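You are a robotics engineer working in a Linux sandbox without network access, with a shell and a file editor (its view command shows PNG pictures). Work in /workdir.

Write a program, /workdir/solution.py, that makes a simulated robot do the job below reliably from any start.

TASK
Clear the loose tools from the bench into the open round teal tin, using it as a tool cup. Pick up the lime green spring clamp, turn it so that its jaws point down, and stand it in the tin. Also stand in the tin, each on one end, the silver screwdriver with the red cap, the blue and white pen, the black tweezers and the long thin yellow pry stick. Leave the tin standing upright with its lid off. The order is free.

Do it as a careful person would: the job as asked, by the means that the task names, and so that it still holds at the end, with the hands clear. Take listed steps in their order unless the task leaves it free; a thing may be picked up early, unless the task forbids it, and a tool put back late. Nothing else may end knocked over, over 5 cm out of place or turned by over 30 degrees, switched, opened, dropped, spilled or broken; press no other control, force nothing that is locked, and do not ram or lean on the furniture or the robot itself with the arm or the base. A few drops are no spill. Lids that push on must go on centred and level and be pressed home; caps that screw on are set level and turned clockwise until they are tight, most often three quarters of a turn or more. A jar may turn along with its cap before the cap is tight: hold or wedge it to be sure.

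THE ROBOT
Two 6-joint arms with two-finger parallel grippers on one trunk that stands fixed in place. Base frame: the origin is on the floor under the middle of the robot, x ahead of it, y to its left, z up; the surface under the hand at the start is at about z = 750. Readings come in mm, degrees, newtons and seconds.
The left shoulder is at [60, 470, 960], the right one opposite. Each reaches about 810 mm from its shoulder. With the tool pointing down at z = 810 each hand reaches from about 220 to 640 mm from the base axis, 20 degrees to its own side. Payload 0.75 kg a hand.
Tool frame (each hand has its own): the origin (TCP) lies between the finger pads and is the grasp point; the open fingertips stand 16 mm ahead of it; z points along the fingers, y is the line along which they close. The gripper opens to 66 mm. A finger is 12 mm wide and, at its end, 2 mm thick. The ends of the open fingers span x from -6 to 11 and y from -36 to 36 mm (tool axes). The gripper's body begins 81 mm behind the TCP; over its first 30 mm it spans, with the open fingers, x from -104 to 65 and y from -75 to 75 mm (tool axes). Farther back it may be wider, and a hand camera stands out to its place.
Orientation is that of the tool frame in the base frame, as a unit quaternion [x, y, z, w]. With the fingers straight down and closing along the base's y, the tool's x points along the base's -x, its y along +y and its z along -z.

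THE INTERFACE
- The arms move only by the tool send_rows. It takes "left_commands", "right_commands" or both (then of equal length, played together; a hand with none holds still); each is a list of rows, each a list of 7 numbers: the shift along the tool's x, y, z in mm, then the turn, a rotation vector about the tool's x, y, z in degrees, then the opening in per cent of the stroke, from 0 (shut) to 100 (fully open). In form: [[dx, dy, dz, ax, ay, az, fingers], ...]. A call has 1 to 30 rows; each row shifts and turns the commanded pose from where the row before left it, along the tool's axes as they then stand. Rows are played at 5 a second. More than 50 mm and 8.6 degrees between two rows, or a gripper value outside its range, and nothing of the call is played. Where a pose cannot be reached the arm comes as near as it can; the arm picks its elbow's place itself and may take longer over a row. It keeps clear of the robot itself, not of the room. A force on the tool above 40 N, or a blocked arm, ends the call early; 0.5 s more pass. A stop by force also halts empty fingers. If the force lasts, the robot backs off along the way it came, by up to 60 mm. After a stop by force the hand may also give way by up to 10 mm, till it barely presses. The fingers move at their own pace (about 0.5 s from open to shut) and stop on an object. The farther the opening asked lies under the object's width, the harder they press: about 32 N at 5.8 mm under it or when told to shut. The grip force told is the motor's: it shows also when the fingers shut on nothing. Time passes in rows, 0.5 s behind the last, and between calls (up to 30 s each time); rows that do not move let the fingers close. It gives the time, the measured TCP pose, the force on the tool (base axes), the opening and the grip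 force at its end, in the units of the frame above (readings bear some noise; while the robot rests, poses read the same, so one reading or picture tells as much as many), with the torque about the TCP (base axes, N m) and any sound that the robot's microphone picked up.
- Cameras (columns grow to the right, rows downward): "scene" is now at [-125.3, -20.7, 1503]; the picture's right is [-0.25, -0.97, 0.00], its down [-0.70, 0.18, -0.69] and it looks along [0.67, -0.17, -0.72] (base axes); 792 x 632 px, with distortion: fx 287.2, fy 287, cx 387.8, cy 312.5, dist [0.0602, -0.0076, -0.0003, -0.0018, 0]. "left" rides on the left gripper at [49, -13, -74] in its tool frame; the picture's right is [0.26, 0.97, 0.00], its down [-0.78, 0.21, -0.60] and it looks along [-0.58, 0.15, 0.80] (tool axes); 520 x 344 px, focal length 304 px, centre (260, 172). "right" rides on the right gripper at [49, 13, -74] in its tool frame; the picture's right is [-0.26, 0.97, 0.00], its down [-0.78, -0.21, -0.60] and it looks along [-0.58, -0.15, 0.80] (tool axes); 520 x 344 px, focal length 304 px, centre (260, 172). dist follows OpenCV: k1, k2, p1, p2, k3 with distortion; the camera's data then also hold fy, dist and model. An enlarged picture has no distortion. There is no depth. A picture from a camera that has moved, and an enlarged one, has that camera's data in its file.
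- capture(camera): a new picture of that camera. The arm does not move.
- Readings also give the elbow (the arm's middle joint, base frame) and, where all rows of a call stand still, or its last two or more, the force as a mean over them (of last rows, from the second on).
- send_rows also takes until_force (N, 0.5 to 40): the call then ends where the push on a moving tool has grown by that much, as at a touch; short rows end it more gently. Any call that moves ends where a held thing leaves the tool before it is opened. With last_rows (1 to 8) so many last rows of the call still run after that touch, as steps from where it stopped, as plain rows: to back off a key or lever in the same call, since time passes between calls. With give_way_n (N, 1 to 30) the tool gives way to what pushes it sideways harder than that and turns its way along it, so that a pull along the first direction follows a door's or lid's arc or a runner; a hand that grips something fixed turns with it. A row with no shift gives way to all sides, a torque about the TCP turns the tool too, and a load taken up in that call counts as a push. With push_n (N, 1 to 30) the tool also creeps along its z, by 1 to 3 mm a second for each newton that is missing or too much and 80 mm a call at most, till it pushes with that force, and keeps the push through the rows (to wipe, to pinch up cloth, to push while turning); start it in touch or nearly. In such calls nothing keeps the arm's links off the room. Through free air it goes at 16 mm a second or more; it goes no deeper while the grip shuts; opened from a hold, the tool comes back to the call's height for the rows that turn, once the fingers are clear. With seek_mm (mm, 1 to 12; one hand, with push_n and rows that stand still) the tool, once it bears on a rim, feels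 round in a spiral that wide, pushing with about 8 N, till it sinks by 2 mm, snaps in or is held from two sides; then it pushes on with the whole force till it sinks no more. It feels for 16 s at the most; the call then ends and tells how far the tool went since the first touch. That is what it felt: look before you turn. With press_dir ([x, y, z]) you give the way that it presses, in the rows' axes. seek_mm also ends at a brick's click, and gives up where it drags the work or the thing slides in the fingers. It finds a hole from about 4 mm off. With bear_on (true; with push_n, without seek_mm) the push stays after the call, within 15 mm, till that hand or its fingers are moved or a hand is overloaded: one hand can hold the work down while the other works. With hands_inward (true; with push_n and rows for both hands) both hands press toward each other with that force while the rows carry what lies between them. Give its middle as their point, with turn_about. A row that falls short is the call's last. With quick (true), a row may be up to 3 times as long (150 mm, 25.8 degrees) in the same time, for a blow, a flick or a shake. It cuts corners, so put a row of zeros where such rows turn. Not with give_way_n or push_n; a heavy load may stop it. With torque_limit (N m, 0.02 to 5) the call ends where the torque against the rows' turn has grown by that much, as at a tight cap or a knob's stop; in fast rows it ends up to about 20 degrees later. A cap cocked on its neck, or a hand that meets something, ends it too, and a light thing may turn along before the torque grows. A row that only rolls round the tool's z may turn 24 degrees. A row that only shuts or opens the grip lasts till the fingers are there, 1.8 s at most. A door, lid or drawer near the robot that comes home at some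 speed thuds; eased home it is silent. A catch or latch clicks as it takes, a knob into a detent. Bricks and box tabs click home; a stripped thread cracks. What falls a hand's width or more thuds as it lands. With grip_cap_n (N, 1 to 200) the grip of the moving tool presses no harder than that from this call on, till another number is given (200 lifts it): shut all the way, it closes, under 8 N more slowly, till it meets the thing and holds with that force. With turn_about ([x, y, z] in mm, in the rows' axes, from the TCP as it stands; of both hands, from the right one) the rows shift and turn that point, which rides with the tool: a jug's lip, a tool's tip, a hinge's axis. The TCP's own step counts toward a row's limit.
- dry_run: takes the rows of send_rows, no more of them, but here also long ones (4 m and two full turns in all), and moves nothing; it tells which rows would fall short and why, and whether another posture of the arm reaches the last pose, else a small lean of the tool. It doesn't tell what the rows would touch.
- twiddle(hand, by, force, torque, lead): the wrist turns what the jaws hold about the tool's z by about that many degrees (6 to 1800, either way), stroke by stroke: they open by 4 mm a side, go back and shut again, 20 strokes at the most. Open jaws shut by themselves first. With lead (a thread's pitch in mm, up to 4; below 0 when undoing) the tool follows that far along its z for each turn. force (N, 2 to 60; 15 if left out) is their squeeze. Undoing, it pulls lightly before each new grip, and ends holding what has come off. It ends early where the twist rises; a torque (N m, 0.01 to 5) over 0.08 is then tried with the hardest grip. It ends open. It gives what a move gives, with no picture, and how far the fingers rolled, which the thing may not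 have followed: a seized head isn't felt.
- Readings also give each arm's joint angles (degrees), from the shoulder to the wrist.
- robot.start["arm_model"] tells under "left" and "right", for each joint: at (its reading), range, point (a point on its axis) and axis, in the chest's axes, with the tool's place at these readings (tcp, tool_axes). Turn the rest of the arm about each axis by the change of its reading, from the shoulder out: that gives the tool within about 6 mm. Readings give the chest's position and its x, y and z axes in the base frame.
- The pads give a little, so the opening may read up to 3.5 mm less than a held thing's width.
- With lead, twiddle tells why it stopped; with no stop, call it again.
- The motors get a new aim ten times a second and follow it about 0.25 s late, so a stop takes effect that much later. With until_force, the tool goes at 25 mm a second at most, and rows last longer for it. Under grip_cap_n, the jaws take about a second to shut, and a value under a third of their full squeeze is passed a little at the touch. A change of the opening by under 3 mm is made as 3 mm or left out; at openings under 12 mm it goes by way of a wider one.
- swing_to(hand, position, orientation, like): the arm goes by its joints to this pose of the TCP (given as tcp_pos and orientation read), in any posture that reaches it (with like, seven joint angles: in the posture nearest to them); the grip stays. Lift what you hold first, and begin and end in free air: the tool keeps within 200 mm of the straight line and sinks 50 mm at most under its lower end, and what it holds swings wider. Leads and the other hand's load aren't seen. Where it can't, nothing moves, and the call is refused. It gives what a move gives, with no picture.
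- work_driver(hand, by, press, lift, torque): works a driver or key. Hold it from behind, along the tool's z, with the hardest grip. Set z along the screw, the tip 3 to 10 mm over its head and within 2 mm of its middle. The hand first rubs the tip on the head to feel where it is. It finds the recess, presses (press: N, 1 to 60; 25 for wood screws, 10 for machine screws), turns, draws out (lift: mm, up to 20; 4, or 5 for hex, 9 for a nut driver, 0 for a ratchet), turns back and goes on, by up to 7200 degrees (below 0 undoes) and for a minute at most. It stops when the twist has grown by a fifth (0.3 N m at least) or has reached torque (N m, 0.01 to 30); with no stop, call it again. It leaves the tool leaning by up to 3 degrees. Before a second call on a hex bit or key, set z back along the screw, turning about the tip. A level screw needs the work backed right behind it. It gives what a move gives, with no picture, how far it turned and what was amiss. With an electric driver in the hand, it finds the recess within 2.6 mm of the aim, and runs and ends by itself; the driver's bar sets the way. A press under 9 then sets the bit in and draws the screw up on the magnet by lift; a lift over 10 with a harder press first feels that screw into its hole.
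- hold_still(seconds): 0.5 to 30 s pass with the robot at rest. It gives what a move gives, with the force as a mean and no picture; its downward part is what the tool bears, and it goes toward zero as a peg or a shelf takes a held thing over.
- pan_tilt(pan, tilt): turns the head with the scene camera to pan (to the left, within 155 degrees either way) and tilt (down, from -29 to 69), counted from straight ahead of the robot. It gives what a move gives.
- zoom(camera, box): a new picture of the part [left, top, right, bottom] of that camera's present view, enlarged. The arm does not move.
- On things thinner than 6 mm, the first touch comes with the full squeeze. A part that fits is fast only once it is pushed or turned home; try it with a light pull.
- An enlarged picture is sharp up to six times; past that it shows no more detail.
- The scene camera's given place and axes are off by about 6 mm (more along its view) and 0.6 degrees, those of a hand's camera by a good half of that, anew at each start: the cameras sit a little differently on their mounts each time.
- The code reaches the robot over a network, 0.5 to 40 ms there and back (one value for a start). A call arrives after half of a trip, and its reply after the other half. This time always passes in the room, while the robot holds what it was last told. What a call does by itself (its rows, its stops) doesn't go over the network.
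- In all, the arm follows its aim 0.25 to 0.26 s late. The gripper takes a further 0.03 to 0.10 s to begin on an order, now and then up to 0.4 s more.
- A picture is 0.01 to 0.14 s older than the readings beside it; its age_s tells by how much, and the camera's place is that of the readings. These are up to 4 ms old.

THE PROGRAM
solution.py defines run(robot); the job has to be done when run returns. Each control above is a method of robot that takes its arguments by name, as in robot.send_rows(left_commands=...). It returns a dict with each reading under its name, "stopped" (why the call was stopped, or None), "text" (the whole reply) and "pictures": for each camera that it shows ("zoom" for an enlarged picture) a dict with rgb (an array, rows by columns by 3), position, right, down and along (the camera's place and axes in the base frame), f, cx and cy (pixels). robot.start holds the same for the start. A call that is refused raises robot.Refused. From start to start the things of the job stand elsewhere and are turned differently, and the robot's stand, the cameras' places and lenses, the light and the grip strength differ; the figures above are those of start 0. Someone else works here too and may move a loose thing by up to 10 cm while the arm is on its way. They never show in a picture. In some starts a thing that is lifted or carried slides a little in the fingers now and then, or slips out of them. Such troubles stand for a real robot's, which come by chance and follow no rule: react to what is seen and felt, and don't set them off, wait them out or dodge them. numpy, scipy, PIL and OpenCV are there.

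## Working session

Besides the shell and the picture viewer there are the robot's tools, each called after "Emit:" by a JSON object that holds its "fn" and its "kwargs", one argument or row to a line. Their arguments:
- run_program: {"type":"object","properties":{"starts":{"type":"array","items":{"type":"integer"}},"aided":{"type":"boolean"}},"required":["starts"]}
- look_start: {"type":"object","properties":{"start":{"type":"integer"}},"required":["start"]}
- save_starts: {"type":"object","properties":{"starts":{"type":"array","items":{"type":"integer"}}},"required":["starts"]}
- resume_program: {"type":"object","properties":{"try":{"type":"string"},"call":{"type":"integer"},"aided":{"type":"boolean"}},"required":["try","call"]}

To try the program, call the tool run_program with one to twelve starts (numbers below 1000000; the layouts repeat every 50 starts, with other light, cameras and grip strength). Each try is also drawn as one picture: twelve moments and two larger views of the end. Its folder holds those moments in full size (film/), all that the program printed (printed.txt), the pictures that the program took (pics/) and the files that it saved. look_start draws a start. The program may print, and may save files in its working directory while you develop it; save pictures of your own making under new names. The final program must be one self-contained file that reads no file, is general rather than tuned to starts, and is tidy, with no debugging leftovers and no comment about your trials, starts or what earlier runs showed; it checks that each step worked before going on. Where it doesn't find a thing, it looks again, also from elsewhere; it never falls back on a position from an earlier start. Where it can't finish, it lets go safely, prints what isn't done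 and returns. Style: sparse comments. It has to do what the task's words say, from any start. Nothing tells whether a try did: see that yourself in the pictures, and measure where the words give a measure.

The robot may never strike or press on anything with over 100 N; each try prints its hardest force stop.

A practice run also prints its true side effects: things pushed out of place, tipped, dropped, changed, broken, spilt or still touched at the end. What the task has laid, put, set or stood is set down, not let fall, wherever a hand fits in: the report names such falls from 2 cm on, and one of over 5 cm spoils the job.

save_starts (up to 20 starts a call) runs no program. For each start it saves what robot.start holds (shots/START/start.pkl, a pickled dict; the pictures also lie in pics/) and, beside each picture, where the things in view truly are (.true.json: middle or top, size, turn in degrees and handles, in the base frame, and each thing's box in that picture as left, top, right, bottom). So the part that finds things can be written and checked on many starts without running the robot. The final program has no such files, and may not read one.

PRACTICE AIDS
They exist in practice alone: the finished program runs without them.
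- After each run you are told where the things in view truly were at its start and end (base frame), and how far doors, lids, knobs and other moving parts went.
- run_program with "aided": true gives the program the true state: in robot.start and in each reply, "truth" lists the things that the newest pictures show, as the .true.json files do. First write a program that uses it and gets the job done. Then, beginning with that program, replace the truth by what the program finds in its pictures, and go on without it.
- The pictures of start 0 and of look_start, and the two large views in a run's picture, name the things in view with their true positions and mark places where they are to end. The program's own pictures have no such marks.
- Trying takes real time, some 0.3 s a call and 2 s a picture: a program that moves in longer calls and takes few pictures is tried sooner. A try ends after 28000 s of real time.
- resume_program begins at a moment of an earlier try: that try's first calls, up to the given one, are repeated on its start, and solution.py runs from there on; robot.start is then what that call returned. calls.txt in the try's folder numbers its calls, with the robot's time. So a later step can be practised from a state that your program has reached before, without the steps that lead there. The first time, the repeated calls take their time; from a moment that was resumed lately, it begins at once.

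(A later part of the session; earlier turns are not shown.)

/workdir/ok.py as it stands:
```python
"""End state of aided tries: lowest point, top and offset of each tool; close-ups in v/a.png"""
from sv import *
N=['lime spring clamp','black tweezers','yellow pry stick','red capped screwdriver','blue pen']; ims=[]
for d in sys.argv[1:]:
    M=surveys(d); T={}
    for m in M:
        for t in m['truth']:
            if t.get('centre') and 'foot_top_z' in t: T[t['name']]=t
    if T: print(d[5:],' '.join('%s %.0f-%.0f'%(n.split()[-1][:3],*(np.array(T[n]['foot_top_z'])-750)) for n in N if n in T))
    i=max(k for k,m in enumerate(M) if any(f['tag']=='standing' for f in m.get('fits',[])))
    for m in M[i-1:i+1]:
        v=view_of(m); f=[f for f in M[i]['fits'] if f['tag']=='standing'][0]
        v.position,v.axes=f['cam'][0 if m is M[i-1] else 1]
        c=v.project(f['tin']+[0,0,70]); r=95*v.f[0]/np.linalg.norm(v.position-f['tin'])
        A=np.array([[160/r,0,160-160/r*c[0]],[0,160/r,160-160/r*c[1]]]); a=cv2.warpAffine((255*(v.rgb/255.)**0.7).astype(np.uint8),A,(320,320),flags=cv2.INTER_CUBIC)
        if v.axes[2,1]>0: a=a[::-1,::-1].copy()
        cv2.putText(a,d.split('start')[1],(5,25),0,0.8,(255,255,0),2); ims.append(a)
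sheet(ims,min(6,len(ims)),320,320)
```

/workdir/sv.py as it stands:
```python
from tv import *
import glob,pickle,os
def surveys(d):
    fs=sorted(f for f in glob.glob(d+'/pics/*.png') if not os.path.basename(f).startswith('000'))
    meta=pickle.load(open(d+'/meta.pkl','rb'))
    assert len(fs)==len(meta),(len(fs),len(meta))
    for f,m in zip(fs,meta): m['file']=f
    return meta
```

Emit:
{"fn": "run_program", "kwargs": {
  "starts": [119,120,121,122,123,124,125,160,161,162]
}}

```text
start 119: the program ran to its end; ended at 484 s after 428 calls; force stops 0; side effects: none; picture: runs/036_start119/film.png
truly, at the start (base frame, mm): lime spring clamp middle [564.0, -190.0, 755.0], turned 18.0 degrees; teal tin top [457.0, 22.0, 754.0], turned -84.0 degrees; red capped screwdriver middle [378.0, -18.0, 755.0], turned -77.0 degrees; blue pen middle [373.0, -190.0, 755.0], turned -107.0 degrees; black tweezers middle [496.0, 223.0, 754.0], turned 85.0 degrees; yellow pry stick middle [364.0, 209.0, 752.0], turned -77.0 degrees; teal tin middle [457.0, 22.0, 781.0], turned -84.0 degrees; clamp arm middle [570.0, -205.0, 755.0], turned to -0.0 degrees (shut 0.0, open 28.0); glue brush middle [620.0, -162.0, 754.0], turned -90.0 degrees; black tweezers leg middle [500.0, 222.0, 754.0], turned to -0.0 degrees (shut 0.0, open 4.0); test button middle [645.0, -75.0, 773.0], slid to -0.0 (shut 0.0, open 2.0); teal tin lid middle [550.0, 280.0, 755.0], turned -90.0 degrees; logic board middle [635.0, -260.0, 751.0], turned -86.0 degrees; speaker tester middle [675.0, -45.0, 763.0], turned -90.0 degrees; charging pad middle [695.0, -168.0, 755.0], turned -90.0 degrees; heat dial middle [653.0, 64.0, 779.0], turned to 0.0 degrees (shut 0.0, open 180.0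)
truly, at the end (base frame, mm): lime spring clamp middle [454.0, 39.0, 790.0], turned 163.0 degrees; teal tin top [458.0, 24.0, 754.0], turned -85.0 degrees; red capped screwdriver middle [465.0, 12.0, 802.0], turned -29.0 degrees; blue pen middle [464.0, 3.0, 814.0], turned 153.0 degrees; black tweezers middle [466.0, 18.0, 798.0], turned 149.0 degrees; yellow pry stick middle [458.0, 41.0, 804.0], turned 122.0 degrees; small glue cap middle [425.0, 579.0, 751.0], turned -90.0 degrees; squeezed glue tube middle [498.0, 544.0, 757.0], turned -90.0 degrees; pink pick middle [592.0, 570.0, 761.0], turned -28.0 degrees; right white box middle [592.0, 581.0, 778.0], turned -93.0 degrees; large foam tray middle [521.0, 698.0, 761.0], turned -95.0 degrees; white tablet frame middle [511.0, 703.0, 753.0], turned -96.0 degrees; removed phone display middle [624.0, 619.0, 807.0], turned -128.0 degrees; purple pick case middle [612.0, 558.0, 758.0], turned -93.0 degrees; teal tin lid middle [550.0, 280.0, 755.0], turned -90.0 degrees; blue test board middle [623.0, 444.0, 757.0], turned -45.0 degrees
truly, parts that move: clamp arm turns from 0 (shut) to 28 (open) degrees: -0 at the start, -0 to 28 on the way, -0 at the end; black tweezers leg turns from 0 (shut) to 4 (open) degrees: -0 at the start, -0 to 2 on the way, -0 at the end; test button slides from 0 (shut) to 2 (open) mm: -0 at the start, -0 to -0 on the way, -0 at the end; heat dial turns from 0 (shut) to 180 (open) degrees: 0 at the start, 0 to 0 on the way, 0 at the end; cleaner start button slides from 0 (shut) to 2 (open) mm: -0 at the start, -0 to -0 on the way, -0 at the end; cleaner lid turns from 0 (shut) to 105 (open) degrees: -0 at the start, -0 to -0 on the way, -0 at the end; curing button slides from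 0 (shut) to 2 (open) mm: -0 at the start, -0 to -0 on the way, -0 at the end; heating plate switch turns from -9 (shut) to 9 (open) degrees: -9 at the start, -9 to -9 on the way, -9 at the end

start 120: the program ran to its end; ended at 688 s after 542 calls; force stops 0; side effects: none; picture: runs/036_start120/film.png
truly, at the start (base frame, mm): lime spring clamp middle [545.0, -49.0, 755.0], turned -90.0 degrees; teal tin top [457.0, 96.0, 754.0], turned 4.0 degrees; red capped screwdriver middle [326.0, 94.0, 754.0], turned 119.0 degrees; blue pen middle [353.0, -184.0, 755.0], turned 72.0 degrees; black tweezers middle [549.0, 128.0, 754.0], turned -118.0 degrees; yellow pry stick middle [418.0, 211.0, 752.0], turned -14.0 degrees; red capped screwdriver swivel middle [294.0, 150.0, 754.0], turned to 0.0 degrees (shut 0.0, open 360.0); teal tin middle [457.0, 96.0, 781.0], turned 4.0 degrees; clamp arm middle [529.0, -49.0, 755.0], turned to -0.0 degrees (shut 0.0, open 28.0); glue brush middle [570.0, -112.0, 754.0], turned -90.0 degrees; black tweezers leg middle [545.0, 130.0, 754.0], turned to -0.0 degrees (shut 0.0, open 4.0); test button middle [595.0, -25.0, 773.0], slid to -0.0 (shut 0.0, open 2.0); logic board middle [585.0, -210.0, 751.0], turned -86.0 degrees; teal tin lid middle [500.0, 330.0, 755.0], turned -90.0 degrees; heat dial middle [603.0, 114.0, 779.0], turned to 0.0 degrees (shut 0.0, open 180.0); logic board middle [585.0, -285.0, 751.0], turned -95.0 degrees
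truly, at the end (base frame, mm): lime spring clamp middle [465.0, 85.0, 792.0], turned -68.0 degrees; teal tin top [456.0, 98.0, 754.0], turned 2.0 degrees; red capped screwdriver middle [469.0, 105.0, 803.0], turned -5.0 degrees; blue pen middle [474.0, 112.0, 819.0], turned -17.0 degrees; black tweezers middle [467.0, 94.0, 802.0], turned 166.0 degrees; yellow pry stick middle [471.0, 99.0, 802.0], turned -4.0 degrees; squeezed glue tube middle [448.0, 594.0, 757.0], turned -90.0 degrees; teal tin lid middle [500.0, 330.0, 755.0], turned -90.0 degrees; pink pick middle [542.0, 620.0, 761.0], turned -28.0 degrees; right white box middle [542.0, 631.0, 778.0], turned -93.0 degrees; blue test board middle [573.0, 494.0, 757.0], turned -45.0 degrees; curing button middle [620.0, -490.0, 813.0], slid to -0.0 (shut 0.0, open 2.0); removed phone display middle [574.0, 669.0, 807.0], turned -128.0 degrees; white film scrap middle [472.0, 740.0, 763.0], turned -60.0 degrees; glue pot lid middle [588.0, -353.0, 766.0], turned -90.0 degrees; large foam tray middle [471.0, 748.0, 761.0], turned -95.0 degrees
truly, parts that move: red capped screwdriver swivel turns from 0 (shut) to 360 (open) degrees: 0 at the start, -0.8 to 10 on the way, 9.7 at the end; clamp arm turns from 0 (shut) to 28 (open) degrees: -0 at the start, -0 to 28 on the way, -0 at the end; black tweezers leg turns from 0 (shut) to 4 (open) degrees: -0 at the start, -0 to 3.9 on the way, -0 at the end; test button slides from 0 (shut) to 2 (open) mm: -0 at the start, -0 to -0 on the way, -0 at the end; heat dial turns from 0 (shut) to 180 (open) degrees: 0 at the start, 0 to 0 on the way, 0 at the end; curing button slides from 0 (shut) to 2 (open) mm: -0 at the start, -0 to -0 on the way, -0 at the end; cleaner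 start button slides from 0 (shut) to 2 (open) mm: -0 at the start, -0 to -0 on the way, -0 at the end; cleaner lid turns from 0 (shut) to 105 (open) degrees: -0 at the start, -0 to -0 on the way, -0 at the end

start 121: the program ran to its end; ended at 730 s after 564 calls; force stops 1, the hardest at 40 N; side effects: none; picture: runs/036_start121/film.png
truly, at the start (base frame, mm): lime spring clamp middle [535.0, -30.0, 755.0], turned -81.0 degrees; red capped screwdriver middle [358.0, -6.0, 754.0], turned 177.0 degrees; blue pen middle [465.0, -261.0, 755.0], turned 116.0 degrees; black tweezers middle [421.0, 129.0, 754.0], turned -47.0 degrees; yellow pry stick middle [336.0, 271.0, 752.0], turned 91.0 degrees; teal tin middle [353.0, -68.0, 781.0], turned -68.0 degrees; black tweezers leg middle [417.0, 126.0, 754.0], turned to -0.0 degrees (shut 0.0, open 4.0); red capped screwdriver swivel middle [294.0, -3.0, 754.0], turned to 0.0 degrees (shut 0.0, open 360.0); teal tin lid middle [500.0, 280.0, 755.0], turned -90.0 degrees; clamp arm middle [519.0, -33.0, 755.0], turned to -0.0 degrees (shut 0.0, open 28.0); heat dial middle [603.0, 64.0, 779.0], turned to 0.0 degrees (shut 0.0, open 180.0); glue brush middle [570.0, -162.0, 754.0], turned -90.0 degrees; heating plate switch middle [613.0, 210.0, 782.0], turned to -9.0 degrees (shut -9.0, open 9.0); test button middle [595.0, -75.0, 773.0], slid to -0.0 (shut 0.0, open 2.0); logic board middle [585.0, -260.0, 751.0], turned -86.0 degrees; shielded earpiece speaker middle [597.0, 280.0, 754.0], turned -88.0 degrees
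truly, at the end (base frame, mm): lime spring clamp middle [376.0, -70.0, 791.0], turned -82.0 degrees; teal tin top [376.0, -73.0, 754.0], turned -78.0 degrees; red capped screwdriver middle [384.0, -84.0, 802.0], turned -21.0 degrees; blue pen middle [384.0, -93.0, 814.0], turned 161.0 degrees; black tweezers middle [395.0, -70.0, 804.0], turned -48.0 degrees; yellow pry stick middle [397.0, -79.0, 810.0], turned 134.0 degrees; squeezed glue tube middle [448.0, 544.0, 757.0], turned -90.0 degrees; right white box middle [542.0, 581.0, 778.0], turned -93.0 degrees; white film scrap middle [471.0, 690.0, 763.0], turned -60.0 degrees; removed phone display middle [574.0, 619.0, 807.0], turned -128.0 degrees; large foam tray middle [471.0, 698.0, 761.0], turned -95.0 degrees; white tablet frame middle [461.0, 703.0, 753.0], turned -96.0 degrees; white film scrap middle [496.0, 689.0, 763.0], turned -62.0 degrees; blue test board middle [573.0, 444.0, 757.0], turned -45.0 degrees; curing button middle [620.0, -540.0, 813.0], slid to -0.0 (shut 0.0, open 2.0); teal tin lid middle [500.0, 280.0, 755.0], turned -90.0 degrees
truly, parts that move: black tweezers leg turns from 0 (shut) to 4 (open) degrees: -0 at the start, -0 to 3.9 on the way, -0 at the end; red capped screwdriver swivel turns from 0 (shut) to 360 (open) degrees: 0 at the start, -26.2 to 35.3 on the way, -11.3 at the end; clamp arm turns from 0 (shut) to 28 (open) degrees: -0 at the start, -0 to 28 on the way, -0 at the end; heat dial turns from 0 (shut) to 180 (open) degrees: 0 at the start, 0 to 0 on the way, 0 at the end; heating plate switch turns from -9 (shut) to 9 (open) degrees: -9 at the start, -9 to -9 on the way, -9 at the end; test button slides from 0 (shut) to 2 (open) mm: -0 at the start, -0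 to -0 on the way, -0 at the end; curing button slides from 0 (shut) to 2 (open) mm: -0 at the start, -0 to -0 on the way, -0 at the end; cleaner lid turns from 0 (shut) to 105 (open) degrees: -0 at the start, -0 to -0 on the way, -0 at the end
clamp: it is not where it was
clamp: it is not where it was
clamp: it is not where it was
clamp: it is out of reach that way
In doubt: the last look did not confirm that the stick stands in the tin.

start 122: the program ran to its end; ended at 549 s after 493 calls; force stops 0; side effects: none; picture: runs/036_start122/film.png
truly, at the start (base frame, mm): lime spring clamp middle [506.0, -123.0, 755.0], turned 41.0 degrees; teal tin top [469.0, -39.0, 754.0], turned -89.0 degrees; red capped screwdriver middle [425.0, 114.0, 755.0], turned -55.0 degrees; blue pen middle [406.0, -237.0, 755.0], turned -71.0 degrees; black tweezers middle [577.0, 245.0, 754.0], turned 153.0 degrees; yellow pry stick middle [370.0, 318.0, 752.0], turned -102.0 degrees; teal tin middle [469.0, -39.0, 781.0], turned -89.0 degrees; teal tin lid middle [550.0, 330.0, 755.0], turned -90.0 degrees; red capped screwdriver swivel middle [463.0, 61.0, 755.0], turned to -0.0 degrees (shut 0.0, open 360.0); black tweezers leg middle [579.0, 249.0, 754.0], turned to -0.0 degrees (shut 0.0, open 4.0); clamp arm middle [517.0, -134.0, 755.0], turned to -0.0 degrees (shut 0.0, open 28.0); heating plate switch middle [663.0, 260.0, 782.0], turned to -9.0 degrees (shut -9.0, open 9.0); shielded earpiece speaker middle [647.0, 330.0, 754.0], turned -88.0 degrees; heat dial middle [653.0, 114.0, 779.0], turned to 0.0 degrees (shut 0.0, open 180.0); glue brush middle [620.0, -112.0, 754.0], turned -90.0 degrees; test button middle [645.0, -25.0, 773.0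], slid to -0.0 (shut 0.0, open 2.0)
truly, at the end (base frame, mm): lime spring clamp middle [466.0, -25.0, 791.0], turned 81.0 degrees; teal tin top [465.0, -38.0, 754.0], turned -92.0 degrees; red capped screwdriver middle [453.0, -46.0, 802.0], turned -113.0 degrees; blue pen middle [478.0, -58.0, 816.0], turned -9.0 degrees; black tweezers middle [475.0, -46.0, 800.0], turned 159.0 degrees; yellow pry stick middle [476.0, -51.0, 804.0], turned -19.0 degrees; squeezed glue tube middle [498.0, 594.0, 757.0], turned -90.0 degrees; teal tin lid middle [550.0, 330.0, 755.0], turned -90.0 degrees; pink pick middle [592.0, 620.0, 761.0], turned -28.0 degrees; right white box middle [592.0, 631.0, 778.0], turned -93.0 degrees; blue test board middle [623.0, 494.0, 757.0], turned -45.0 degrees; white film scrap middle [522.0, 740.0, 763.0], turned -60.0 degrees; curing button middle [670.0, -490.0, 813.0], slid to -0.0 (shut 0.0, open 2.0); large foam tray middle [521.0, 748.0, 761.0], turned -95.0 degrees; removed phone display middle [624.0, 669.0, 807.0], turned -128.0 degrees; white tablet frame middle [511.0, 753.0, 753.0], turned -96.0 degrees
truly, parts that move: red capped screwdriver swivel turns from 0 (shut) to 360 (open) degrees: -0 at the start, -6 to 56.2 on the way, 20.2 at the end; black tweezers leg turns from 0 (shut) to 4 (open) degrees: -0 at the start, -0 to 3.9 on the way, -0 at the end; clamp arm turns from 0 (shut) to 28 (open) degrees: -0 at the start, -0 to 28 on the way, -0 at the end; heating plate switch turns from -9 (shut) to 9 (open) degrees: -9 at the start, -9 to -9 on the way, -9 at the end; heat dial turns from 0 (shut) to 180 (open) degrees: 0 at the start, 0 to 0 on the way, 0 at the end; test button slides from 0 (shut) to 2 (open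) mm: -0 at the start, -0 to -0 on the way, -0 at the end; curing button slides from 0 (shut) to 2 (open) mm: -0 at the start, -0 to -0 on the way, -0 at the end; cleaner start button slides from 0 (shut) to 2 (open) mm: -0 at the start, -0 to -0 on the way, -0 at the end

start 123: the program ran to its end; ended at 475 s after 402 calls; force stops 0; side effects: none; picture: runs/036_start123/film.png
truly, at the start (base frame, mm): lime spring clamp middle [489.0, -62.0, 755.0], turned 35.0 degrees; teal tin top [570.0, -36.0, 754.0], turned -92.0 degrees; red capped screwdriver middle [455.0, 83.0, 755.0], turned 156.0 degrees; blue pen middle [437.0, -283.0, 755.0], turned 149.0 degrees; black tweezers middle [579.0, 150.0, 754.0], turned -61.0 degrees; yellow pry stick middle [464.0, 263.0, 752.0], turned 84.0 degrees; clamp arm middle [499.0, -75.0, 755.0], turned to -0.0 degrees (shut 0.0, open 28.0); teal tin middle [570.0, -36.0, 781.0], turned -92.0 degrees; red capped screwdriver swivel middle [396.0, 109.0, 755.0], turned to -0.0 degrees (shut 0.0, open 360.0); glue brush middle [620.0, -162.0, 754.0], turned -90.0 degrees; test button middle [645.0, -75.0, 773.0], slid to -0.0 (shut 0.0, open 2.0); logic board middle [635.0, -260.0, 751.0], turned -86.0 degrees; speaker tester middle [675.0, -45.0, 763.0], turned -90.0 degrees; black tweezers leg middle [575.0, 148.0, 754.0], turned to -0.0 degrees (shut 0.0, open 4.0); charging pad middle [695.0, -168.0, 755.0], turned -90.0 degrees; heat dial middle [653.0, 64.0, 779.0], turned to 0.0 degrees (shut 0.0, open 180.0)
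truly, at the end (base frame, mm): lime spring clamp middle [568.0, -22.0, 792.0], turned 66.0 degrees; teal tin top [570.0, -36.0, 754.0], turned -92.0 degrees; red capped screwdriver middle [563.0, -49.0, 803.0], turned -78.0 degrees; blue pen middle [586.0, -51.0, 815.0], turned 1.0 degrees; black tweezers middle [579.0, -44.0, 799.0], turned 172.0 degrees; yellow pry stick middle [584.0, -37.0, 803.0], turned -11.0 degrees; small glue cap middle [425.0, 579.0, 751.0], turned -90.0 degrees; squeezed glue tube middle [498.0, 544.0, 757.0], turned -90.0 degrees; pink pick middle [592.0, 570.0, 761.0], turned -28.0 degrees; right white box middle [592.0, 581.0, 778.0], turned -93.0 degrees; large foam tray middle [521.0, 698.0, 761.0], turned -95.0 degrees; white tablet frame middle [511.0, 703.0, 753.0], turned -96.0 degrees; removed phone display middle [624.0, 619.0, 807.0], turned -128.0 degrees; purple pick case middle [612.0, 558.0, 758.0], turned -93.0 degrees; teal tin lid middle [550.0, 280.0, 755.0], turned -90.0 degrees; blue test board middle [623.0, 444.0, 757.0], turned -45.0 degrees
truly, parts that move: clamp arm turns from 0 (shut) to 28 (open) degrees: -0 at the start, -0 to 28 on the way, -0 at the end; red capped screwdriver swivel turns from 0 (shut) to 360 (open) degrees: -0 at the start, -1.3 to -0 on the way, -0.9 at the end; test button slides from 0 (shut) to 2 (open) mm: -0 at the start, -0 to -0 on the way, -0 at the end; black tweezers leg turns from 0 (shut) to 4 (open) degrees: -0 at the start, -0 to 3.9 on the way, -0 at the end; heat dial turns from 0 (shut) to 180 (open) degrees: 0 at the start, 0 to 0 on the way, 0 at the end; curing button slides from 0 (shut) to 2 (open) mm: -0 at the start, -0 to -0 on the way, -0 at the end; heating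 plate switch turns from -9 (shut) to 9 (open) degrees: -9 at the start, -9 to -9 on the way, -9 at the end; cleaner lid turns from 0 (shut) to 105 (open) degrees: -0 at the start, -0 to -0 on the way, -0 at the end

start 124: the program ran to its end; ended at 568 s after 483 calls; force stops 0; side effects: none; picture: runs/036_start124/film.png
truly, at the start (base frame, mm): lime spring clamp middle [410.0, -140.0, 755.0], turned -78.0 degrees; teal tin top [514.0, 189.0, 754.0], turned -5.0 degrees; red capped screwdriver middle [338.0, 26.0, 755.0], turned -81.0 degrees; blue pen middle [395.0, -224.0, 755.0], turned -177.0 degrees; black tweezers middle [338.0, 241.0, 754.0], turned -86.0 degrees; yellow pry stick middle [376.0, 272.0, 752.0], turned -95.0 degrees; teal tin middle [514.0, 189.0, 781.0], turned -5.0 degrees; teal tin lid middle [500.0, 330.0, 755.0], turned -90.0 degrees; black tweezers leg middle [334.0, 241.0, 754.0], turned to -0.0 degrees (shut 0.0, open 4.0); heating plate switch middle [613.0, 260.0, 782.0], turned to -9.0 degrees (shut -9.0, open 9.0); red capped screwdriver swivel middle [348.0, -38.0, 755.0], turned to -0.0 degrees (shut 0.0, open 360.0); shielded earpiece speaker middle [597.0, 330.0, 754.0], turned -88.0 degrees; clamp arm middle [395.0, -144.0, 755.0], turned to -0.0 degrees (shut 0.0, open 28.0); heat dial middle [603.0, 114.0, 779.0], turned to 0.0 degrees (shut 0.0, open 180.0); clear mixed flex bag middle [623.0, 332.0, 754.0]; slim earpiece speaker middle [625.0, 331.0, 753.0], turned -91.0 degrees
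truly, at the end (base frame, mm): lime spring clamp middle [520.0, 179.0, 791.0], turned -63.0 degrees; teal tin top [512.0, 189.0, 754.0], turned -5.0 degrees; red capped screwdriver middle [525.0, 199.0, 803.0], turned -3.0 degrees; blue pen middle [525.0, 207.0, 821.0], turned 157.0 degrees; black tweezers middle [522.0, 186.0, 798.0], turned 169.0 degrees; yellow pry stick middle [532.0, 193.0, 807.0], turned -13.0 degrees; squeezed glue tube middle [448.0, 594.0, 757.0], turned -90.0 degrees; teal tin lid middle [500.0, 330.0, 755.0], turned -90.0 degrees; pink pick middle [542.0, 620.0, 761.0], turned -28.0 degrees; right white box middle [542.0, 631.0, 778.0], turned -93.0 degrees; blue test board middle [573.0, 494.0, 757.0], turned -45.0 degrees; curing button middle [620.0, -490.0, 813.0], slid to -0.0 (shut 0.0, open 2.0); removed phone display middle [574.0, 669.0, 807.0], turned -128.0 degrees; white film scrap middle [472.0, 740.0, 763.0], turned -60.0 degrees; glue pot lid middle [588.0, -353.0, 766.0], turned -90.0 degrees; large foam tray middle [471.0, 748.0, 761.0], turned -95.0 degrees
truly, parts that move: black tweezers leg turns from 0 (shut) to 4 (open) degrees: -0 at the start, -0 to 3.9 on the way, -0 at the end; heating plate switch turns from -9 (shut) to 9 (open) degrees: -9 at the start, -9 to -9 on the way, -9 at the end; red capped screwdriver swivel turns from 0 (shut) to 360 (open) degrees: -0 at the start, -0.3 to 18.1 on the way, 18.1 at the end; clamp arm turns from 0 (shut) to 28 (open) degrees: -0 at the start, -0 to 28 on the way, -0 at the end; heat dial turns from 0 (shut) to 180 (open) degrees: 0 at the start, 0 to 0 on the way, 0 at the end; test button slides from 0 (shut) to 2 (open) mm: -0 at the start, -0 to -0 on the way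, -0 at the end; curing button slides from 0 (shut) to 2 (open) mm: -0 at the start, -0 to -0 on the way, -0 at the end; cleaner start button slides from 0 (shut) to 2 (open) mm: -0 at the start, -0 to -0 on the way, -0 at the end

start 125: the program ran to its end; ended at 457 s after 402 calls; force stops 0; side effects: none; picture: runs/036_start125/film.png
truly, at the start (base frame, mm): lime spring clamp middle [505.0, -75.0, 755.0], turned -92.0 degrees; teal tin top [474.0, 18.0, 754.0], turned -14.0 degrees; red capped screwdriver middle [390.0, 119.0, 754.0], turned -142.0 degrees; blue pen middle [437.0, -126.0, 755.0], turned -77.0 degrees; black tweezers middle [553.0, 112.0, 754.0], turned -176.0 degrees; yellow pry stick middle [481.0, 220.0, 752.0], turned -69.0 degrees; clamp arm middle [489.0, -75.0, 755.0], turned to -0.0 degrees (shut 0.0, open 28.0); teal tin middle [474.0, 18.0, 781.0], turned -14.0 degrees; red capped screwdriver swivel middle [338.0, 79.0, 754.0], turned to 0.0 degrees (shut 0.0, open 360.0); glue brush middle [620.0, -112.0, 754.0], turned -90.0 degrees; logic board middle [635.0, -210.0, 751.0], turned -86.0 degrees; test button middle [645.0, -25.0, 773.0], slid to -0.0 (shut 0.0, open 2.0); logic board middle [635.0, -285.0, 751.0], turned -95.0 degrees; black tweezers leg middle [553.0, 116.0, 754.0], turned to -0.0 degrees (shut 0.0, open 4.0); charging pad middle [695.0, -118.0, 755.0], turned -90.0 degrees; glue pot lid middle [638.0, -353.0, 766.0], turned -90.0 degrees
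truly, at the end (base frame, mm): lime spring clamp middle [468.0, 30.0, 790.0], turned 143.0 degrees; teal tin top [474.0, 18.0, 754.0], turned -13.0 degrees; red capped screwdriver middle [469.0, 5.0, 802.0], turned -82.0 degrees; blue pen middle [495.0, 20.0, 814.0], turned 47.0 degrees; black tweezers middle [485.0, 22.0, 798.0], turned 42.0 degrees; yellow pry stick middle [484.0, 0.0, 806.0], turned 159.0 degrees; squeezed glue tube middle [498.0, 594.0, 757.0], turned -90.0 degrees; teal tin lid middle [550.0, 330.0, 755.0], turned -90.0 degrees; pink pick middle [592.0, 620.0, 761.0], turned -28.0 degrees; right white box middle [592.0, 631.0, 778.0], turned -93.0 degrees; blue test board middle [623.0, 494.0, 757.0], turned -45.0 degrees; white film scrap middle [522.0, 740.0, 763.0], turned -60.0 degrees; curing button middle [670.0, -490.0, 813.0], slid to -0.0 (shut 0.0, open 2.0); large foam tray middle [521.0, 748.0, 761.0], turned -95.0 degrees; removed phone display middle [624.0, 669.0, 807.0], turned -128.0 degrees; white tablet frame middle [511.0, 753.0, 753.0], turned -96.0 degrees
truly, parts that move: clamp arm turns from 0 (shut) to 28 (open) degrees: -0 at the start, -0 to 28 on the way, -0 at the end; red capped screwdriver swivel turns from 0 (shut) to 360 (open) degrees: 0 at the start, -2.3 to 0 on the way, -2.3 at the end; test button slides from 0 (shut) to 2 (open) mm: -0 at the start, -0 to -0 on the way, -0 at the end; black tweezers leg turns from 0 (shut) to 4 (open) degrees: -0 at the start, -0 to 3.9 on the way, -0 at the end; curing button slides from 0 (shut) to 2 (open) mm: -0 at the start, -0 to -0 on the way, -0 at the end; heat dial turns from 0 (shut) to 180 (open) degrees: 0 at the start, 0 to 0 on the way, 0 at the end;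 heating plate switch turns from -9 (shut) to 9 (open) degrees: -9 at the start, -9 to -9 on the way, -9 at the end

start 160: the program ran to its end; ended at 489 s after 416 calls; force stops 0; side effects: none; picture: runs/036_start160/film.png
truly, at the start (base frame, mm): lime spring clamp middle [501.0, -20.0, 755.0], turned 178.0 degrees; teal tin top [460.0, 63.0, 754.0], turned 91.0 degrees; red capped screwdriver middle [447.0, 140.0, 755.0], turned -23.0 degrees; blue pen middle [465.0, -143.0, 755.0], turned 3.0 degrees; black tweezers middle [458.0, 325.0, 754.0], turned 46.0 degrees; yellow pry stick middle [371.0, 130.0, 752.0], turned -81.0 degrees; black tweezers leg middle [461.0, 321.0, 754.0], turned to -0.0 degrees (shut 0.0, open 4.0); teal tin lid middle [550.0, 330.0, 755.0], turned -90.0 degrees; heating plate switch middle [663.0, 260.0, 782.0], turned to -9.0 degrees (shut -9.0, open 9.0); shielded earpiece speaker middle [647.0, 330.0, 754.0], turned -88.0 degrees; red capped screwdriver swivel middle [506.0, 114.0, 755.0], turned to -0.0 degrees (shut 0.0, open 360.0); clear mixed flex bag middle [673.0, 332.0, 754.0]; slim earpiece speaker middle [675.0, 331.0, 753.0], turned -91.0 degrees; teal tin middle [460.0, 63.0, 781.0], turned 91.0 degrees; blue test board middle [623.0, 494.0, 757.0], turned -45.0 degrees; charging port middle [696.0, 332.0, 754.0], turned 91.0 degrees
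truly, at the end (base frame, mm): lime spring clamp middle [454.0, 79.0, 792.0], turned 106.0 degrees; teal tin top [462.0, 64.0, 754.0], turned 97.0 degrees; red capped screwdriver middle [461.0, 72.0, 805.0], turned 71.0 degrees; blue pen middle [459.0, 43.0, 813.0], turned 128.0 degrees; black tweezers middle [474.0, 69.0, 800.0], turned -167.0 degrees; yellow pry stick middle [479.0, 65.0, 805.0], turned -162.0 degrees; squeezed glue tube middle [498.0, 594.0, 757.0], turned -90.0 degrees; teal tin lid middle [550.0, 330.0, 755.0], turned -90.0 degrees; pink pick middle [592.0, 620.0, 761.0], turned -28.0 degrees; right white box middle [592.0, 631.0, 778.0], turned -93.0 degrees; blue test board middle [623.0, 494.0, 757.0], turned -45.0 degrees; white film scrap middle [522.0, 740.0, 763.0], turned -60.0 degrees; curing button middle [670.0, -490.0, 813.0], slid to -0.0 (shut 0.0, open 2.0); large foam tray middle [521.0, 748.0, 761.0], turned -95.0 degrees; removed phone display middle [624.0, 669.0, 807.0], turned -128.0 degrees; white tablet frame middle [511.0, 753.0, 753.0], turned -96.0 degrees
truly, parts that move: black tweezers leg turns from 0 (shut) to 4 (open) degrees: -0 at the start, -0 to 3.9 on the way, -0 at the end; heating plate switch turns from -9 (shut) to 9 (open) degrees: -9 at the start, -9 to -9 on the way, -9 at the end; red capped screwdriver swivel turns from 0 (shut) to 360 (open) degrees: -0 at the start, -1.5 to 2.5 on the way, 0.6 at the end; curing button slides from 0 (shut) to 2 (open) mm: -0 at the start, -0 to -0 on the way, -0 at the end; clamp arm turns from 0 (shut) to 28 (open) degrees: -0 at the start, -0 to 28 on the way, -0 at the end; test button slides from 0 (shut) to 2 (open) mm: -0 at the start, -0 to -0 on the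 way, -0 at the end; heat dial turns from 0 (shut) to 180 (open) degrees: 0 at the start, 0 to 0 on the way, 0 at the end

start 161: the program ran to its end; ended at 537 s after 451 calls; force stops 0; side effects: none; picture: runs/036_start161/film.png
truly, at the start (base frame, mm): lime spring clamp middle [468.0, -80.0, 755.0], turned -109.0 degrees; teal tin top [532.0, 126.0, 754.0], turned -163.0 degrees; red capped screwdriver middle [392.0, 159.0, 755.0], turned -51.0 degrees; blue pen middle [396.0, -62.0, 755.0], turned -117.0 degrees; black tweezers middle [525.0, 305.0, 754.0], turned -163.0 degrees; yellow pry stick middle [446.0, 404.0, 752.0], turned 106.0 degrees; clamp arm middle [453.0, -75.0, 755.0], turned to -0.0 degrees (shut 0.0, open 28.0); red capped screwdriver swivel middle [433.0, 109.0, 755.0], turned to -0.0 degrees (shut 0.0, open 360.0); teal tin middle [532.0, 126.0, 781.0], turned -163.0 degrees; black tweezers leg middle [524.0, 309.0, 754.0], turned to -0.0 degrees (shut 0.0, open 4.0); teal tin lid middle [550.0, 380.0, 755.0], turned -90.0 degrees; glue brush middle [620.0, -62.0, 754.0], turned -90.0 degrees; test button middle [645.0, 25.0, 773.0], slid to -0.0 (shut 0.0, open 2.0); heating plate switch middle [663.0, 310.0, 782.0], turned to -9.0 degrees (shut -9.0, open 9.0); logic board middle [635.0, -160.0, 751.0], turned -86.0 degrees; shielded earpiece speaker middle [647.0, 380.0, 754.0], turned -88.0 degrees
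truly, at the end (base frame, mm): lime spring clamp middle [545.0, 116.0, 791.0], turned -20.0 degrees; teal tin top [533.0, 124.0, 754.0], turned -161.0 degrees; red capped screwdriver middle [546.0, 134.0, 803.0], turned -4.0 degrees; blue pen middle [516.0, 138.0, 812.0], turned -83.0 degrees; black tweezers middle [546.0, 126.0, 799.0], turned -2.0 degrees; yellow pry stick middle [538.0, 124.0, 809.0], turned -3.0 degrees; squeezed glue tube middle [498.0, 644.0, 757.0], turned -90.0 degrees; teal tin lid middle [550.0, 380.0, 755.0], turned -90.0 degrees; blue test board middle [623.0, 544.0, 757.0], turned -45.0 degrees; pink pick middle [592.0, 670.0, 761.0], turned -28.0 degrees; right white box middle [592.0, 681.0, 778.0], turned -93.0 degrees; curing button middle [670.0, -440.0, 813.0], slid to -0.0 (shut 0.0, open 2.0); shielded earpiece speaker middle [647.0, 380.0, 754.0], turned -88.0 degrees; removed phone display middle [624.0, 719.0, 807.0], turned -128.0 degrees
truly, parts that move: clamp arm turns from 0 (shut) to 28 (open) degrees: -0 at the start, -0 to 28 on the way, -0 at the end; red capped screwdriver swivel turns from 0 (shut) to 360 (open) degrees: -0 at the start, -0.2 to 5.2 on the way, 0.3 at the end; black tweezers leg turns from 0 (shut) to 4 (open) degrees: -0 at the start, -0 to 3.9 on the way, -0 at the end; test button slides from 0 (shut) to 2 (open) mm: -0 at the start, -0 to -0 on the way, -0 at the end; heating plate switch turns from -9 (shut) to 9 (open) degrees: -9 at the start, -9 to -9 on the way, -9 at the end; curing button slides from 0 (shut) to 2 (open) mm: -0 at the start, -0 to -0 on the way, -0 at the end; heat dial turns from 0 (shut) to 180 (open) degrees: 0 at the start, 0 to 0 on the way, 0 at the end

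start 162: the program ran to its end; ended at 584 s after 502 calls; force stops 0; side effects: none; picture: runs/036_start162/film.png
truly, at the start (base frame, mm): lime spring clamp middle [493.0, -3.0, 755.0], turned -1.0 degrees; teal tin top [507.0, 143.0, 754.0], turned -90.0 degrees; red capped screwdriver middle [348.0, 189.0, 755.0], turned -48.0 degrees; blue pen middle [387.0, -172.0, 755.0], turned 7.0 degrees; black tweezers middle [472.0, 193.0, 754.0], turned 0.0 degrees; yellow pry stick middle [374.0, 310.0, 752.0], turned 15.0 degrees; red capped screwdriver swivel middle [391.0, 141.0, 755.0], turned to -0.0 degrees (shut 0.0, open 360.0); black tweezers leg middle [472.0, 189.0, 754.0], turned to -0.0 degrees (shut 0.0, open 4.0); teal tin middle [507.0, 143.0, 781.0], turned -90.0 degrees; teal tin lid middle [500.0, 330.0, 755.0], turned -90.0 degrees; clamp arm middle [493.0, -20.0, 755.0], turned to -0.0 degrees (shut 0.0, open 28.0); heating plate switch middle [613.0, 260.0, 782.0], turned to -9.0 degrees (shut -9.0, open 9.0); heat dial middle [603.0, 114.0, 779.0], turned to 0.0 degrees (shut 0.0, open 180.0); shielded earpiece speaker middle [597.0, 330.0, 754.0], turned -88.0 degrees; test button middle [595.0, -25.0, 773.0], slid to -0.0 (shut 0.0, open 2.0); glue brush middle [570.0, -112.0, 754.0], turned -90.0 degrees
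truly, at the end (base frame, mm): lime spring clamp middle [520.0, 138.0, 792.0], turned -68.0 degrees; teal tin top [507.0, 143.0, 754.0], turned -90.0 degrees; red capped screwdriver middle [494.0, 154.0, 803.0], turned 98.0 degrees; blue pen middle [527.0, 153.0, 814.0], turned 155.0 degrees; yellow pry stick middle [515.0, 143.0, 806.0], turned -14.0 degrees; squeezed glue tube middle [448.0, 594.0, 757.0], turned -90.0 degrees; teal tin lid middle [500.0, 330.0, 755.0], turned -90.0 degrees; pink pick middle [542.0, 620.0, 761.0], turned -28.0 degrees; blue test board middle [573.0, 494.0, 757.0], turned -45.0 degrees; right white box middle [542.0, 631.0, 778.0], turned -93.0 degrees; curing button middle [620.0, -490.0, 813.0], slid to -0.0 (shut 0.0, open 2.0); red capped screwdriver swivel middle [489.0, 192.0, 856.0], turned to -45.2 degrees (shut 0.0, open 360.0); removed phone display middle [574.0, 669.0, 807.0], turned -128.0 degrees; white film scrap middle [472.0, 740.0, 763.0], turned -60.0 degrees; glue pot lid middle [588.0, -353.0, 766.0], turned -90.0 degrees; large foam tray middle [471.0, 748.0, 761.0], turned -95.0 degrees
truly, parts that move: red capped screwdriver swivel turns from 0 (shut) to 360 (open) degrees: -0 at the start, -45.2 to -0 on the way, -45.2 at the end; black tweezers leg turns from 0 (shut) to 4 (open) degrees: -0 at the start, -0 to 3.9 on the way, -0 at the end; clamp arm turns from 0 (shut) to 28 (open) degrees: -0 at the start, -0 to 28 on the way, -0 at the end; heating plate switch turns from -9 (shut) to 9 (open) degrees: -9 at the start, -9 to -9 on the way, -9 at the end; heat dial turns from 0 (shut) to 180 (open) degrees: 0 at the start, 0 to 0 on the way, 0 at the end; test button slides from 0 (shut) to 2 (open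) mm: -0 at the start, -0 to -0 on the way, -0 at the end; curing button slides from 0 (shut) to 2 (open) mm: -0 at the start, -0 to -0 on the way, -0 at the end; cleaner start button slides from 0 (shut) to 2 (open) mm: -0 at the start, -0 to -0 on the way, -0 at the end
```

```bash
cd /workdir && python ev.py runs/036_start* | cut -c1-420; python ok.py runs/036_start*
```

```text
036_start119 relay claR relay claR claR z8 tweL z-2 stiL z-3 scrR z8 penR z1 t=484
036_start120 relay claR <22:tight right 5.49 5.49 136.68> relay claR <40:tight right 141.25 5.49 5.49> claL z7 relay tweL tweL z2 stiL z2 relay scrL <367:near 0.24> scrL z6 penR <494:sti 0.03> z-1 <537:sti 0.03> t=688
036_start121 relay claR <6:tight right 139.37 5.49 5.49> <8:near 0.10> <<8:it is not where it was>> <8:tight right 5.49 5.49 136.68> relay claR <12:tight right 162.35 3.00 3.00> <15:near 0.07> <<15:it is not where it was>> relay claR <19:tight right 164.53 3.00 3.00> <22:near 0.07> <<22:it is not where it was>> relay scrR relay scrR <<65:STOP (right hand): the force on the tool passed its limit>> tweL z1 stiL z2 scrR
036_start122 relay claR claR z7 relay tweL tweL z-2 stiL z-2 relay scrL scrR z8 penR z4 t=549
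036_start123 relay claR relay claR claR z6 tweL z1 stiL z5 scrL z6 <325:sti 0.05> penR z-2 t=475
036_start124 relay claR claL z9 tweL z4 stiL z2 relay scrL scrL z3 relay penR penL <441:held 0.21> z4 t=568
036_start125 claR z8 relay tweL tweL z2 stiL z0 scrL z-3 penR z3 t=456
036_start160 relay claR claR z7 tweL z3 stiL z5 relay scrL scrL z0 penR z2 t=488
036_start161 relay claR relay claR claL z6 tweL z1 stiL z2 relay scrL scrL z2 penL z2 t=536
036_start162 relay claR relay claR claL z6 tweL z4 stiL z7 scrL <308:held 0.18> <337:notin 11> z12 relay penR penL z2 t=583
```

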